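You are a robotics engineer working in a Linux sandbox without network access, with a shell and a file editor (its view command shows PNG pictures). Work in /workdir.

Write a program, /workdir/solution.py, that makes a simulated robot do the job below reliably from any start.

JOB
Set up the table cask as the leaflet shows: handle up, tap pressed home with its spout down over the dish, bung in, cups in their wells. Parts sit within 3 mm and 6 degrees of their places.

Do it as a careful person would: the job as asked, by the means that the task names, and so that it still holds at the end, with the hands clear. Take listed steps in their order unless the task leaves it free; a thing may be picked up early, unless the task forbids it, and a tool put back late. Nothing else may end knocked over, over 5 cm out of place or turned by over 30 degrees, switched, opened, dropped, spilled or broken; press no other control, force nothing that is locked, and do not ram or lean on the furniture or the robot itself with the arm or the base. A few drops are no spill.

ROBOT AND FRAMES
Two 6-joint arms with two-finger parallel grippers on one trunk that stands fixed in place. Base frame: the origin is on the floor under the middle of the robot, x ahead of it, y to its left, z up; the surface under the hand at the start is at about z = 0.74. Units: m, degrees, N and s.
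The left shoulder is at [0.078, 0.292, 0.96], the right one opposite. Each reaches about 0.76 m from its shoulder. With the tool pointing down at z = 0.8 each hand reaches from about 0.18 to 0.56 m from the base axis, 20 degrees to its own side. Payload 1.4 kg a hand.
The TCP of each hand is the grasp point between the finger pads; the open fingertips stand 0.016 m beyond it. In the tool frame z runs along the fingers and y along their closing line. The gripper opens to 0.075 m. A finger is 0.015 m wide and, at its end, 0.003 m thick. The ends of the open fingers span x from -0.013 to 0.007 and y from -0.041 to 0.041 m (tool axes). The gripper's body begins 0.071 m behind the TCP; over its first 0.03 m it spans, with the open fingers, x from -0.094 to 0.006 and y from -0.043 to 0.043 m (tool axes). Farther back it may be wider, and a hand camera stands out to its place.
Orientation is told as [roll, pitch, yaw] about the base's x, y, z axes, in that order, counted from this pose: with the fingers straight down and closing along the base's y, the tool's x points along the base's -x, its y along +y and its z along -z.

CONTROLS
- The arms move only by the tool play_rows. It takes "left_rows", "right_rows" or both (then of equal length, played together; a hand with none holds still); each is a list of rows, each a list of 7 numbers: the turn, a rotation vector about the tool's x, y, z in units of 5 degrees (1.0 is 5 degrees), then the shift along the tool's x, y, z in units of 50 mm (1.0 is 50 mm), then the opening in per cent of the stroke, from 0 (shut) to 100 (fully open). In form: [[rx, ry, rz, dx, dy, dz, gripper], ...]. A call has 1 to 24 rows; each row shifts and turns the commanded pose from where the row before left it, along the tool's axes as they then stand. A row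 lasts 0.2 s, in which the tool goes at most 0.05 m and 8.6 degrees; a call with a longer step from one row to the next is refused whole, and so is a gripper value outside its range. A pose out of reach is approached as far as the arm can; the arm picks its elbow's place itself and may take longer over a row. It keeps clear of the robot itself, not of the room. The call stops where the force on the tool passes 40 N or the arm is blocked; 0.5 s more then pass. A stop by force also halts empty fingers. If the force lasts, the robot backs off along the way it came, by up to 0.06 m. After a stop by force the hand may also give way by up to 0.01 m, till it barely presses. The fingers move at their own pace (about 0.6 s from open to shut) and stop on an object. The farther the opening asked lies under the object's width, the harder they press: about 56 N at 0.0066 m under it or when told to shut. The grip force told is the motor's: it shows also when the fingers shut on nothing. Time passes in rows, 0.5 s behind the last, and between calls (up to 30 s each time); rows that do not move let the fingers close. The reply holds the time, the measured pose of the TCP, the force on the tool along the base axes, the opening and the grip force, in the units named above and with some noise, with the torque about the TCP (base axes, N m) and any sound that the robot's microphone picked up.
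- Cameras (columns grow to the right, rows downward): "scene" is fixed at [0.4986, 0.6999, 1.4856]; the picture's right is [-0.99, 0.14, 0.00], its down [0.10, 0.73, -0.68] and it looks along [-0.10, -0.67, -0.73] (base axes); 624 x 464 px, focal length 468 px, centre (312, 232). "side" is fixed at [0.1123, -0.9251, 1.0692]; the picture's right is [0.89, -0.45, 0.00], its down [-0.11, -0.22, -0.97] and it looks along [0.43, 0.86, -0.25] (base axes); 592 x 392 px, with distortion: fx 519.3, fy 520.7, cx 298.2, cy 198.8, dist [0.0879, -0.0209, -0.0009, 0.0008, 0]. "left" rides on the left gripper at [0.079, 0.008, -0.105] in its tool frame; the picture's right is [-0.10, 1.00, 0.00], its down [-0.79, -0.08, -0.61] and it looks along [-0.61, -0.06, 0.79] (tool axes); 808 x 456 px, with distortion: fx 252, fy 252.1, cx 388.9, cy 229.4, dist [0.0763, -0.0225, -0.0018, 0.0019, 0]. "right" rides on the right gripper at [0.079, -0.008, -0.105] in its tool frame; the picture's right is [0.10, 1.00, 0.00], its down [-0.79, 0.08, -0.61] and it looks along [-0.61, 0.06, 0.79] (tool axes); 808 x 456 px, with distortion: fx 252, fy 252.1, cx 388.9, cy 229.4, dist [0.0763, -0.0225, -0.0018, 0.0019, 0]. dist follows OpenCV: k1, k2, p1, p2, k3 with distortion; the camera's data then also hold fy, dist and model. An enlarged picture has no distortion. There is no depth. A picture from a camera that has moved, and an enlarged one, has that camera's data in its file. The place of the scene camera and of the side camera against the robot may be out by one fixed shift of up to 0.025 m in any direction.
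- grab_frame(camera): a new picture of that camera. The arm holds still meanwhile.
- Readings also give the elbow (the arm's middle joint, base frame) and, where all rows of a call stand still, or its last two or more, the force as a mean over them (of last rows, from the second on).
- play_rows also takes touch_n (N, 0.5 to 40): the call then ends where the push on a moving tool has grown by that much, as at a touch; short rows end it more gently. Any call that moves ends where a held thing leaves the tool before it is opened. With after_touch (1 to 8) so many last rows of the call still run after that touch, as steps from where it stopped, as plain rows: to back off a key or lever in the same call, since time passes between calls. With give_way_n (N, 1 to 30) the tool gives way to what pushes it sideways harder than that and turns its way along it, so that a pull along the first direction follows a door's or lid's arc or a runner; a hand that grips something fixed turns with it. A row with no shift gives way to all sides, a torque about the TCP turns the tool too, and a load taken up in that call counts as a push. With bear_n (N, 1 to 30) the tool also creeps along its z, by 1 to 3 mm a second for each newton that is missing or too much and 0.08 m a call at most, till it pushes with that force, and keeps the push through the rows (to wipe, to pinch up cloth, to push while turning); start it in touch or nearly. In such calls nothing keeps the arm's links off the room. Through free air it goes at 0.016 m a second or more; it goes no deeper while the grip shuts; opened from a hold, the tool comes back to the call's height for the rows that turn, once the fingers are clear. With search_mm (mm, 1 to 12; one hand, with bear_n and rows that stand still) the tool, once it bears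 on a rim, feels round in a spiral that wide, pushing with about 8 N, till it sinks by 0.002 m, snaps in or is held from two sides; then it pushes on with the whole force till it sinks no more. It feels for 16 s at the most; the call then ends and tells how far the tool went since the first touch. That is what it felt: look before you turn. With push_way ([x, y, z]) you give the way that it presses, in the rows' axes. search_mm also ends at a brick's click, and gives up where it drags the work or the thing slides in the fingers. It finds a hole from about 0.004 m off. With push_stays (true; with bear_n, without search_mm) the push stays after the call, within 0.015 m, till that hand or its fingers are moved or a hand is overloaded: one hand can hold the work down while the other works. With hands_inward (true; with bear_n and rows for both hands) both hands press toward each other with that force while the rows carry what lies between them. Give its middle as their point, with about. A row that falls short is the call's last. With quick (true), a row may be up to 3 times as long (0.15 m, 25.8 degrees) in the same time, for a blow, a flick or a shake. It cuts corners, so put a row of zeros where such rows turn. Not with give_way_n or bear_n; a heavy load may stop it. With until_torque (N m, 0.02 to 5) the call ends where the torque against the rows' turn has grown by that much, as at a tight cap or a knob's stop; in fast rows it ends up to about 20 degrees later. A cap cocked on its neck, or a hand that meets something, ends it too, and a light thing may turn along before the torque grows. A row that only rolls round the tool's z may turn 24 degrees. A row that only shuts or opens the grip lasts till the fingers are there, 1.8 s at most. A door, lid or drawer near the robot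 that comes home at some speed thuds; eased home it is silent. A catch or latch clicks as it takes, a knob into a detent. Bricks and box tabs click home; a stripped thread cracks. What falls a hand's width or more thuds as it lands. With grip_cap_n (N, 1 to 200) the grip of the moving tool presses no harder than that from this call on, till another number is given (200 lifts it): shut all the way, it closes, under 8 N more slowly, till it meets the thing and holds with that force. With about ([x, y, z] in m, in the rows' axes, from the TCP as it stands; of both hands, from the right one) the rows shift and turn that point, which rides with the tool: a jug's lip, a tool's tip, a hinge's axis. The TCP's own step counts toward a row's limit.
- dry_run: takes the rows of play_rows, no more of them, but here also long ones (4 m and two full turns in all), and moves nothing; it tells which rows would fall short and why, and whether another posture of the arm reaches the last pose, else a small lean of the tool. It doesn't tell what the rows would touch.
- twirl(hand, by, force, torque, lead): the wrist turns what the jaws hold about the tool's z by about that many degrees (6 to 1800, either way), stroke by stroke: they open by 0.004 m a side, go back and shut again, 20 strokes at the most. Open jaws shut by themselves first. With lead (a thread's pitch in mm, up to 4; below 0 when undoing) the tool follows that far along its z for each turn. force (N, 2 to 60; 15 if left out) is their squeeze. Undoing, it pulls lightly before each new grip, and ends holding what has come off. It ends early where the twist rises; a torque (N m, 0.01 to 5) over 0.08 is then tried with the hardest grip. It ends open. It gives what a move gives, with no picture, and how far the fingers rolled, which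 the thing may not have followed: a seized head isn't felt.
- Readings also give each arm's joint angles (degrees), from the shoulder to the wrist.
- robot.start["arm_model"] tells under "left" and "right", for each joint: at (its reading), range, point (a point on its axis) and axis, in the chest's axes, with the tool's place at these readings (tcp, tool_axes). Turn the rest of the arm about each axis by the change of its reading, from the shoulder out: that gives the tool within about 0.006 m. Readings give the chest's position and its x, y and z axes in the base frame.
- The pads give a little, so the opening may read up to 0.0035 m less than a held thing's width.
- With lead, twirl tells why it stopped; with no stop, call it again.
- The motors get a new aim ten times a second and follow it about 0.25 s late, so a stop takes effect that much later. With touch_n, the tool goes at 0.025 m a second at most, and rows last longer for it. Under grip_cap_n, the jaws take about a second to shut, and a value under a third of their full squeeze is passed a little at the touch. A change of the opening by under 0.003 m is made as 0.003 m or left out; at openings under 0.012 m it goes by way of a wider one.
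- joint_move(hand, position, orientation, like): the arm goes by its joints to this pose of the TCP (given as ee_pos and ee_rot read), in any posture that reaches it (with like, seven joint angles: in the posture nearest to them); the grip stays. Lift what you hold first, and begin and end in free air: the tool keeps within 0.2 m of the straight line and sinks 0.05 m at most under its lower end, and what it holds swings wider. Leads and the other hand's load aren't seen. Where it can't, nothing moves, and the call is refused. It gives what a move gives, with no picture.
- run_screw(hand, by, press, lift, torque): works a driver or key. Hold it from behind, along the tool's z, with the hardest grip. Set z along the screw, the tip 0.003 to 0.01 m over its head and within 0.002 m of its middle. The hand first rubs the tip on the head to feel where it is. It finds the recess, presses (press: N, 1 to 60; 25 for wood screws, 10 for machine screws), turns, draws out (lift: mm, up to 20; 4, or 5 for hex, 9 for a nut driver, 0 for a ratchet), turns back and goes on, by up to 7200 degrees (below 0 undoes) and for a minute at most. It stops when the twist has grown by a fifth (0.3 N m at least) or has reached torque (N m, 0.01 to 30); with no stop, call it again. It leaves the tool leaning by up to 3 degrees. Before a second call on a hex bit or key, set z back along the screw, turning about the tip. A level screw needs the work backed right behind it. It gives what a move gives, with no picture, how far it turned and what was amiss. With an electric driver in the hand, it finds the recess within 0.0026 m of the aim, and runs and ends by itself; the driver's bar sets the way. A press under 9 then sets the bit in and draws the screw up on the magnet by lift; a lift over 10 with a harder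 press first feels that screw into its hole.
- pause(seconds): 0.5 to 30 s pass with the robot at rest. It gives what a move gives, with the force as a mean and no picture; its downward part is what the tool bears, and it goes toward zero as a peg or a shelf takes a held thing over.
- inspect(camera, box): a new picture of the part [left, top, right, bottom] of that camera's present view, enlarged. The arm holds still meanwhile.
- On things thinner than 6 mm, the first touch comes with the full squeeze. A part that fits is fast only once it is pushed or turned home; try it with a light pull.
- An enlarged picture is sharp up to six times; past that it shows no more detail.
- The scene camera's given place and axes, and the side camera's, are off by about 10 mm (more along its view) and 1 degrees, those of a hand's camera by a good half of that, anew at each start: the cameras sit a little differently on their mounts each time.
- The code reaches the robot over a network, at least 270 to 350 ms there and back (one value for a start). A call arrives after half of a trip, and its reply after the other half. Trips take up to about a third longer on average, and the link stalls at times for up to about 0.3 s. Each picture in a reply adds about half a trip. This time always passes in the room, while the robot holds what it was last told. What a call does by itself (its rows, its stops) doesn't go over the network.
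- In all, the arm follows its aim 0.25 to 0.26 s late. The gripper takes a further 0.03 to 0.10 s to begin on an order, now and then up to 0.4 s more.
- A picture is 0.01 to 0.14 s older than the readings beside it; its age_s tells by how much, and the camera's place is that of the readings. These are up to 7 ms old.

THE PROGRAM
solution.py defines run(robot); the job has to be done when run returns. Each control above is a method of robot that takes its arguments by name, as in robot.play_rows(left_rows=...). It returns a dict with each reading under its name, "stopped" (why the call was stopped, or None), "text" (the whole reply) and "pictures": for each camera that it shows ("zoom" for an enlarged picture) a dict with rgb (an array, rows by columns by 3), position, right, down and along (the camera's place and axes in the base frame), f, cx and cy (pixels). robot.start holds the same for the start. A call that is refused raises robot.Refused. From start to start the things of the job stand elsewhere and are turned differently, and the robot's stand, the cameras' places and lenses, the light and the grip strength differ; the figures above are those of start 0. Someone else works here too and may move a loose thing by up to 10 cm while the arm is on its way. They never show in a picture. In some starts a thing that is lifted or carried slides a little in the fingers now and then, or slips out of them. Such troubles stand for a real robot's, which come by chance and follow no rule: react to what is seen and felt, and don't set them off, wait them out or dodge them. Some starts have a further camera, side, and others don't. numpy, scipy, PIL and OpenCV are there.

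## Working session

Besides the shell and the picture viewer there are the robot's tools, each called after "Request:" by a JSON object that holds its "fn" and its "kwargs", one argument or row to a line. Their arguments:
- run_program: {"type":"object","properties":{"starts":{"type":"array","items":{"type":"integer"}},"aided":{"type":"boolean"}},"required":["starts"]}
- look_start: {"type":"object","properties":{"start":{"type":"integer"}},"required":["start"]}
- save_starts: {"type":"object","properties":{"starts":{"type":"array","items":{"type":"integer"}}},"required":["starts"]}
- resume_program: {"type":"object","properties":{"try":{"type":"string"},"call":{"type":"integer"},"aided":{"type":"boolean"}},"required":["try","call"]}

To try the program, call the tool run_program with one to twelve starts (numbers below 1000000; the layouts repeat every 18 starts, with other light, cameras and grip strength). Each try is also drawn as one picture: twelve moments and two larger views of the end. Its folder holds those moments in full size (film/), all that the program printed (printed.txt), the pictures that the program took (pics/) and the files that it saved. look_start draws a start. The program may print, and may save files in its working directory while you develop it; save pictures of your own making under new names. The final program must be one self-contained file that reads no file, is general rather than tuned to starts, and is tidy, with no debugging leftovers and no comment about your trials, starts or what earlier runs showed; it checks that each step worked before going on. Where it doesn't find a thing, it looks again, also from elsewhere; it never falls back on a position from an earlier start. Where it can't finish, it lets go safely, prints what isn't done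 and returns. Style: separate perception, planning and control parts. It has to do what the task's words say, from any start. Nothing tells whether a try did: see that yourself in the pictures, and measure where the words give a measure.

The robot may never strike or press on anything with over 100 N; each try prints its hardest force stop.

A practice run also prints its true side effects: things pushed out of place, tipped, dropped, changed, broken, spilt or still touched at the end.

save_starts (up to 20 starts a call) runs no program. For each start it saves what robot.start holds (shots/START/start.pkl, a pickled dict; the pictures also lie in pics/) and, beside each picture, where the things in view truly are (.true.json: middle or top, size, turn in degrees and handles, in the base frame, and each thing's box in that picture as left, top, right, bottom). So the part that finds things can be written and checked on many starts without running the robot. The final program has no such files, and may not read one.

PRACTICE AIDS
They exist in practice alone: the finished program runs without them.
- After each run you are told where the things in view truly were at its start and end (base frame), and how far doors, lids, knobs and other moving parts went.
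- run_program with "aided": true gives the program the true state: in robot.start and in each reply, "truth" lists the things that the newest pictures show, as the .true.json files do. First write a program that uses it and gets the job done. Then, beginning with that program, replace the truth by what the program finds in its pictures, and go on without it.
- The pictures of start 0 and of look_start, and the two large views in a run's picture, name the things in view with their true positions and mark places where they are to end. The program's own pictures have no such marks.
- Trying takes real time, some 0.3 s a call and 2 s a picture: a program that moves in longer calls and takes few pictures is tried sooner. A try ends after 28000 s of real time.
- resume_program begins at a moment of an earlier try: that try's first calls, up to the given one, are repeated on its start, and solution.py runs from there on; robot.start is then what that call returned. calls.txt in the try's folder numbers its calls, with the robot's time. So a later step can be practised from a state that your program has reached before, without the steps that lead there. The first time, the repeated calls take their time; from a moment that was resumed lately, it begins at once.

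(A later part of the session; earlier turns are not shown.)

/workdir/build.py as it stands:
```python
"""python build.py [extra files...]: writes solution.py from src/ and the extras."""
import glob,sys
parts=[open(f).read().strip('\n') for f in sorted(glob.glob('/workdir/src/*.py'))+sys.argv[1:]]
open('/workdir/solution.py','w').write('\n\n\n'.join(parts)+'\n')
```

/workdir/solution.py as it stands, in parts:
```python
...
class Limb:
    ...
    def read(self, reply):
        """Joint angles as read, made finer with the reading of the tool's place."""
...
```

Request:
{"fn": "resume_program", "kwargs": {
  "try": "029_start30",
  "call": 99,
  "aided": true
}}

```text
start 30: the program ran to its end; ended at 512 s after 125 calls; force stops 0; side effects: none; picture: runs/032_start30/film.png
truly, at the start (base frame, m): cask plinth middle [0.517, 0.091, 0.752], turned -97.0 degrees; cask saddle middle [0.551, 0.355, 0.789], turned -112.0 degrees; cask saddle middle [0.607, 0.333, 0.789], turned -112.0 degrees; table cask middle [0.459, -0.173, 0.816], turned 6.0 degrees; wooden bung middle [0.284, 0.245, 0.754], turned 22.0 degrees; drip dish middle [0.615, 0.504, 0.751], turned -64.0 degrees; tasting cup middle [0.345, -0.115, 0.763], turned -47.0 degrees; tasting cup middle [0.357, -0.241, 0.763], turned -95.0 degrees; tasting cup middle [0.628, -0.283, 0.763], turned 40.0 degrees; tasting cup middle [0.508, -0.32, 0.763], turned -77.0 degrees; brass tap middle [0.452, 0.467, 0.749], turned -112.0 degrees; tap block middle [0.45, 0.33, 0.75], turned -90.0 degrees; saddle rack middle [0.579, 0.344, 0.748], turned -112.0 degrees
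truly, at the end (base frame, m): cask plinth middle [0.517, 0.091, 0.752], turned -97.0 degrees; cask saddle middle [0.594, 0.082, 0.796], turned -97.0 degrees; cask saddle middle [0.51, 0.092, 0.796], turned 83.0 degrees; table cask middle [0.459, -0.173, 0.816], turned 6.0 degrees; wooden bung middle [0.284, 0.245, 0.754], turned 22.0 degrees; drip dish middle [0.615, 0.504, 0.751], turned -64.0 degrees; tasting cup middle [0.345, -0.115, 0.763], turned -47.0 degrees; tasting cup middle [0.357, -0.241, 0.763], turned -95.0 degrees; tasting cup middle [0.628, -0.283, 0.763], turned 40.0 degrees; tasting cup middle [0.508, -0.32, 0.763], turned -77.0 degrees; brass tap middle [0.452, 0.467, 0.749], turned -112.0 degrees; tap block middle [0.449, 0.331, 0.75], turned -90.0 degrees; saddle rack middle [0.577, 0.344, 0.748], turned -112.0 degrees; leaflet middle [0.766, 0.236, 0.873], turned -90.0 degrees
truly, parts that move: sixth cream game bead slides from 0 (shut) to 228 (open) mm: 0 at the start, 0 to 0 on the way, 0 at the end; sixth red game bead slides from 0 (shut) to 228 (open) mm: 0 at the start, 0 to 0 on the way, 0 at the end
224 errors sad 0.4/0.3 sad 0.3/0.2 cas 283.5/127.9 troubles 0 t 511 real 301
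```

```bash
cd /workdir; ls; ls runs | tail -20; wc -l src/*
```

```text
build.py
dev
mont.py
pics
runs
shots
solution.py
src
src_029
start0
027_start33
027_start35
027_start38
027_start39
028_start33
029_start24
029_start25
029_start26
029_start27
029_start28
029_start29
029_start30
029_start31
029_start32
029_start33
029_start34
029_start38
030_start38
031_start30
032_start30
   124 src/00_head.py
   147 src/05_mesh.py
   141 src/10_shapes.py
   121 src/20_robot.py
   260 src/30_edges.py
   414 src/40_world.py
   177 src/45_eyes.py
   278 src/50_finder.py
   172 src/60_space.py
   241 src/62_grasps.py
    70 src/63_seats.py
   301 src/64_plan.py
    92 src/66_tow.py
   306 src/70_arm.py
   322 src/74_hands.py
   277 src/80_job.py
  3443 total
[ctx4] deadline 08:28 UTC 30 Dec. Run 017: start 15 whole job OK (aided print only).
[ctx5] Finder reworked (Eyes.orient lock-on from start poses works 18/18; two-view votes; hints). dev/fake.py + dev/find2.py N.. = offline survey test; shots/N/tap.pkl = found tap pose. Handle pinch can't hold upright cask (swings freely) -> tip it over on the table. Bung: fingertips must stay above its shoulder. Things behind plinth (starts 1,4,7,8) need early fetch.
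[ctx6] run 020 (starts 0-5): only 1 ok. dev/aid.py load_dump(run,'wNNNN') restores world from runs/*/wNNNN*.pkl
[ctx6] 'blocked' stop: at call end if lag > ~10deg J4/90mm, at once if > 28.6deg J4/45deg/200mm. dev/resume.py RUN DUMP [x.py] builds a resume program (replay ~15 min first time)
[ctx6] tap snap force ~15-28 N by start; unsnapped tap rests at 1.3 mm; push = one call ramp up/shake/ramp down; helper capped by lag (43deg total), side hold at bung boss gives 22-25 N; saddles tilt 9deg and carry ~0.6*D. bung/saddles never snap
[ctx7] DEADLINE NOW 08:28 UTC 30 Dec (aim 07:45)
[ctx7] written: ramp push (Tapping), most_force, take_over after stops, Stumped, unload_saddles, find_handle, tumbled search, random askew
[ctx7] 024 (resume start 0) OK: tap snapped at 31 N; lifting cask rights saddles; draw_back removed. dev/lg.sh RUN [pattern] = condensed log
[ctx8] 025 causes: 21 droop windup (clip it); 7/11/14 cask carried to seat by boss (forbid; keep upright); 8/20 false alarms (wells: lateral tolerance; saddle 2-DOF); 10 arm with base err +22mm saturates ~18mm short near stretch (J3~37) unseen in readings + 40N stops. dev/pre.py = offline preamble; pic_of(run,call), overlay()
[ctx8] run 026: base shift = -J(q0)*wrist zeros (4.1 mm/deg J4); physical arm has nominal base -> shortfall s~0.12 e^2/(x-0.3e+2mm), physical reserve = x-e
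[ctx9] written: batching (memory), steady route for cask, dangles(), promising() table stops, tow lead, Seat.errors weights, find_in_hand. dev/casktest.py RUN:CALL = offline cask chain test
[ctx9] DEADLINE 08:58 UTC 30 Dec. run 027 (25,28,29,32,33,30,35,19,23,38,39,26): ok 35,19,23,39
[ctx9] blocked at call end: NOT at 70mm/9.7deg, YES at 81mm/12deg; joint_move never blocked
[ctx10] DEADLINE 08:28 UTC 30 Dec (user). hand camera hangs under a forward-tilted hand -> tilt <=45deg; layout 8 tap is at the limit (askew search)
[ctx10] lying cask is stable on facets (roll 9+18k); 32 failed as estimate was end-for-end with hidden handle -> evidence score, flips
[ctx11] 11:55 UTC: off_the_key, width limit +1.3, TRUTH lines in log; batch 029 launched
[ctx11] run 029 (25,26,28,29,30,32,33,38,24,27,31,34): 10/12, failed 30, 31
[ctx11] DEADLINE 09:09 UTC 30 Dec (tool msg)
```

```bash
cd /workdir; cat src/80_job.py
```

```text
# ======================================================================================
# The job
# ======================================================================================

LOOKOUTS = [(0.5, 0.25), (0.5, -0.25), (0.62, 0.45), (0.62, -0.45), (0.3, 0.3), (0.3, -0.3), (0.68, 0.1),
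            (0.68, -0.1), (0.35, 0.05), (0.45, 0.55), (0.45, -0.55)]
TRIES = 14


class Job:
    def __init__(self, robot):
        self.robot = robot
        self.world = World(robot.start)
        self.eyes = Eyes(robot, self.world)
        self.finder = Finder(self.world, self.eyes)
        self.planner = Planner(self.world)
        self.towing = Towing(self.world, self.planner)
        self.hands = Hands(robot, self.world, self.eyes, self.planner)
        self.seats = []
        self.homes = {}
        self.setbacks = 0

    def missing(self):
        return [thing for thing in self.world.things if not thing.known]

    def look_out(self, x, y):
        """Points the nearer free hand at a spot of the table. Gives its camera, or None."""
        point = np.array([x, y, TABLE_Z])
        for limb in sorted(self.world.limbs, key=lambda limb: norm(limb.root[:3, 3] - point)):
            q = None if limb.held else self.planner.viewpoint(limb, point)
            if q is not None:
                self.hands.arms[limb].jaws(STROKE)
                self.hands.travel(limb, q)
                return self.world.hand_cameras[limb]
        return None

    def search(self, spots=()):
        """Looks for all that is missing: from where the cameras are, then from over spots of the table."""
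        sought = self.missing()
        self.finder.hints = list(spots)
        self.finder.scan(self.world.cameras)
        lookouts = iter(LOOKOUTS)
        for count in range(len(LOOKOUTS)):
            if not self.missing():
                break
            spot = self.finder.hints.pop(0) if self.finder.hints and count % 3 != 2 else next(lookouts)
            camera = self.look_out(*spot)
            if camera:
                self.finder.scan([camera])
                self.hands.park(camera.limb)
            if count == 1 and self.missing():
                self.finder.scan(self.world.fixed_cameras)
        for base in map(self.world.one, (PLINTH, RACK)):
            if base.known:
                self.homes.setdefault(base, base.T)
        cask = self.world.one(CASK)
        if cask in sought and cask.known:
            self.look_out(*cask.middle[:2])
            self.eyes.find_handle(cask)

    def survey(self):
        for limb, arm in self.hands.arms.items():
            self.eyes.find_mount(limb)
            arm.take_over()
        self.search()

    def find_in_seat(self, thing):
        """Tries whether a lost thing is in, or half in, the hole that it was last near."""
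        racked = [Seat(SADDLE, self.world.one(RACK), place) for place in RACK_SEATS]
        seats = [seat for seat in self.seats + racked
                 if seat.kind is thing.kind and seat.depth and self.filler(seat) in (None, thing)]
        seat = min(seats, key=lambda seat: seat.errors(thing)[0], default=None)
        if seat is None or seat.errors(thing)[0] > 45 * MM:
            return False
        thing.mount(seat.base, seat.place, 1, 1)
        self.look_out(*thing.middle[:2])
        places = seat.place @ shift(np.outer([0, 0.5, 1], seat.depth * Z))
        if not self.eyes.try_places(thing, places, thing.own_cov(np.eye(4), 1.5, 5), 25 * MM):
            return False
        seat.lodge(thing)
        return True

    def astray(self, thing):
        return thing in self.eyes.look(thing)

    def about(self, spot, distance):
        """The things that stand on the table near a spot and may have been pushed."""
        return [thing for thing in self.world.known() if not thing.base and thing.kind is not LEAFLET
                and norm(thing.middle[:2] - spot) < distance + thing.kind.radius]

    def forget(self, thing):
        thing.set_on(None)
        thing.tumbled = thing.kind.mass > 0
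        for lost in [thing, *self.world.riders(thing)]:
            lost.known = False

    def find_again(self, thing):
        """Searches for a lost thing; one that is still in the jaws is first set down with care."""
        limb = thing.limb
        if limb and self.hands.arms[limb].holds():
            if self.eyes.find_in_hand(thing):
                return
            move = self.planner.move_aside(thing)
            if move:
                self.hands.put_down(thing, move, by_sight=False)
        spot = thing.middle[:2]
        if isinstance(thing.base, Thing) and self.look_out(*spot):
            if self.astray(thing.base):
                self.find_again(thing.base)
            if thing.known and not self.astray(thing):
                return
        if self.find_in_seat(thing):
            return
        self.forget(thing)
        for other in filter(self.astray, self.about(spot, 0.1)):
            self.forget(other)
        self.search([spot])
        for seat in self.seats:
            if seat.holds(thing, 3):
                thing.set_on(seat.base)

    def recover(self, trouble):
        """Gets both hands into free air, and what is known back in step with the room."""
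        strayed = [trouble.thing] if isinstance(trouble, Strayed) else []
        for limb, arm in self.hands.arms.items():
            if arm.exit is not None:
                arm.relax()
                if not limb.held:
                    arm.jaws(limb.opening + 2 * JAW_ROOM)
                arm.withdraw(LIFT)
            if limb.held and limb.held not in strayed:
                arm.rest(1)
                if not arm.holds() or self.astray(limb.held):
                    strayed.append(limb.held)
            if isinstance(trouble, Bumped):
                strayed += filter(self.astray, self.about(limb.T[:2, 3], 0.2))
        for thing in dict.fromkeys(strayed):
            self.find_again(thing)

    def attempt(self, step, *arguments):
        """Runs a step and tells whether it went through; if not, makes ready for another try."""
        trouble = None
        for _ in range(4):
            try:
                self.recover(trouble) if trouble else step(*arguments)
                return trouble is None
            except (Trouble, self.robot.Refused) as error:
                trouble = error
                self.setbacks += 4 if isinstance(error, Stumped) else 1
        return False

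    def filler(self, seat):
        return next((thing for thing in self.world.all(seat.kind) if seat.holds(thing)), None)

    def make_room(self, base):
        """Slides the plinth or the rack a little if its work is out of easy reach."""
        tasks = (self.towing.rack_tasks() if base.kind is RACK else
                 self.towing.plinth_tasks(self.seats, [seat for seat in self.seats if not self.filler(seat)]))
        tow = self.towing.plan(base, self.homes[base], tasks)
        if tow:
            self.empty_hands()
            self.hands.tow(base, *tow)

    def empty_hands(self, but=None):
        for limb in self.world.limbs:
            if limb.held and limb.held is not but:
                move = self.planner.move_aside(limb.held)
                if move is None:
                    raise Stumped(f'no room for the {limb.held.kind.name}')
                self.hands.put_down(limb.held, move)

    def fetch(self, thing):
        """Moves a thing to a handier part of the table."""
        if not thing.limb:
            move = self.planner.move_aside(thing)
            if move is None:
                return
            self.hands.pick(thing, move)
        self.empty_hands()

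    def clear_the_way(self):
        """Fetches what the assembled parts would put out of reach."""
        for _ in range(5):
            things = self.planner.shut_in(self.seats)
            if not things:
                break
            self.attempt(self.fetch, things[0]) or self.attempt(self.empty_hands)

    def choose(self, seat):
        """The thing for a seat: one in a hand or half in the seat, else the handiest spare one."""
        spare = [thing for thing in self.world.all(seat.kind)
                 if thing.known and not any(other.holds(thing, 4) for other in self.seats if other is not seat)]
        return min(spare, default=None, key=lambda thing: (
            not thing.limb, not seat.holds(thing, 8), thing.dead_ends,
            thing.T[0, 3] if seat.kind is SADDLE else norm(thing.middle - seat.T[:3, 3])))

    def bring(self, thing, seat):
        self.empty_hands(but=thing)
        move = None
        for _ in range(10):
            move = self.planner.next_move(thing, seat, move)
            if move is None:
                thing.dead_ends += 1
                self.make_room(thing.base if thing.base is self.world.one(RACK) else self.world.one(PLINTH))
                raise Stumped(f'no way to bring the {thing.kind.name}')
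            if thing.limb is not move.limb:
                self.hands.pick(thing, move)
            elif move.via:
                self.hands.put_down(thing, move)
            else:
                return (Tapping if seat.kind is TAP else Seating)(self.hands, thing, seat, move).run()

    def fill(self, seat):
        """One try at a seat. A saddle that has given way under the cask rights itself when that is lifted."""
        thing, cask = self.choose(seat), self.world.one(CASK)
        if thing is None:
            self.search()
            self.setbacks += 3 * (self.choose(seat) is None)
            raise Stumped(f'no {seat.kind.name} in sight')
        if seat.holds(thing, 4) and self.look_out(*thing.middle[:2]):
            thing.loosen(1, 2)
            self.hands.see(thing)
            if seat.holds(thing):
                return
        cradle = next(other for other in self.seats if other.kind is CASK)
        if seat in cradle.needs and (cask.limb or cradle.holds(cask, 15)):
            return self.bring(cask, cradle) if seat.holds(thing, 2.5) else self.fetch(cask)
        self.bring(thing, seat)

    def review(self):
        """Measures every seated thing once more, with both hands looking down on the plinth."""
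        x, y = self.world.one(PLINTH).middle[:2]
        for limb in self.world.limbs:
            self.hands.park(limb)
        self.look_out(x, y)
        for thing in self.world.riders(self.world.one(PLINTH)):
            self.hands.see(thing)

    def assemble(self):
        tries = dict.fromkeys(self.seats, 0)
        for _ in range(3):
            while True:
                seat = next((seat for seat in self.seats if not self.filler(seat) and tries[seat] < TRIES
                             and all(map(self.filler, seat.needs))), None)
                if seat is None:
                    break
                self.setbacks = 0
                self.attempt(self.fill, seat)
                tries[seat] += max(self.setbacks, 1)
            self.attempt(self.empty_hands)
            if self.attempt(self.review) and all(self.filler(seat) or tries[seat] >= TRIES for seat in self.seats):
                break

    def run(self):
        self.attempt(self.survey) or self.attempt(self.search)
        plinth, rack = self.world.one(PLINTH), self.world.one(RACK)
        if not plinth.known:
            return print('Not done: the plinth is nowhere to be seen.')
        self.seats = leaflet_steps(self.world)
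        for base in (plinth, rack):
            if base.known:
                self.attempt(self.make_room, base) or self.attempt(self.make_room, base)
        self.finish()

    def finish(self):
        self.clear_the_way()
        self.assemble()
        for limb in self.world.limbs:
            self.attempt(self.hands.park, limb) or self.attempt(self.hands.park, limb)
        undone = [seat.kind.name for seat in self.seats if not self.filler(seat)]
        print('Not in place: ' + ', '.join(undone) if undone else 'The cask is set up.')


def run(robot):
    Job(robot).run()
```

```bash
cd /workdir
python build.py dev/dbg.py && python -c "import ast;ast.parse(open('solution.py').read())" && wc solution.py; cp -r src src_033; cat dev/lg.sh; df -h /workdir | tail -1
```

```text
  3591  20056 171075 solution.py
#!/bin/bash
# lg.sh RUN [from-pattern] : condensed log
grep -v "mark 0" /workdir/runs/$1/log.txt | sed 's/np.float64//g; s/array//g; s/; the commanded pose is now the measured one//; s/  */ /g' | awk -v p="${2:-.}" '$0~p{f=1} f' | cut -c1-${W:-190}
/dev/vda        252G   11G   71G  14% /
```

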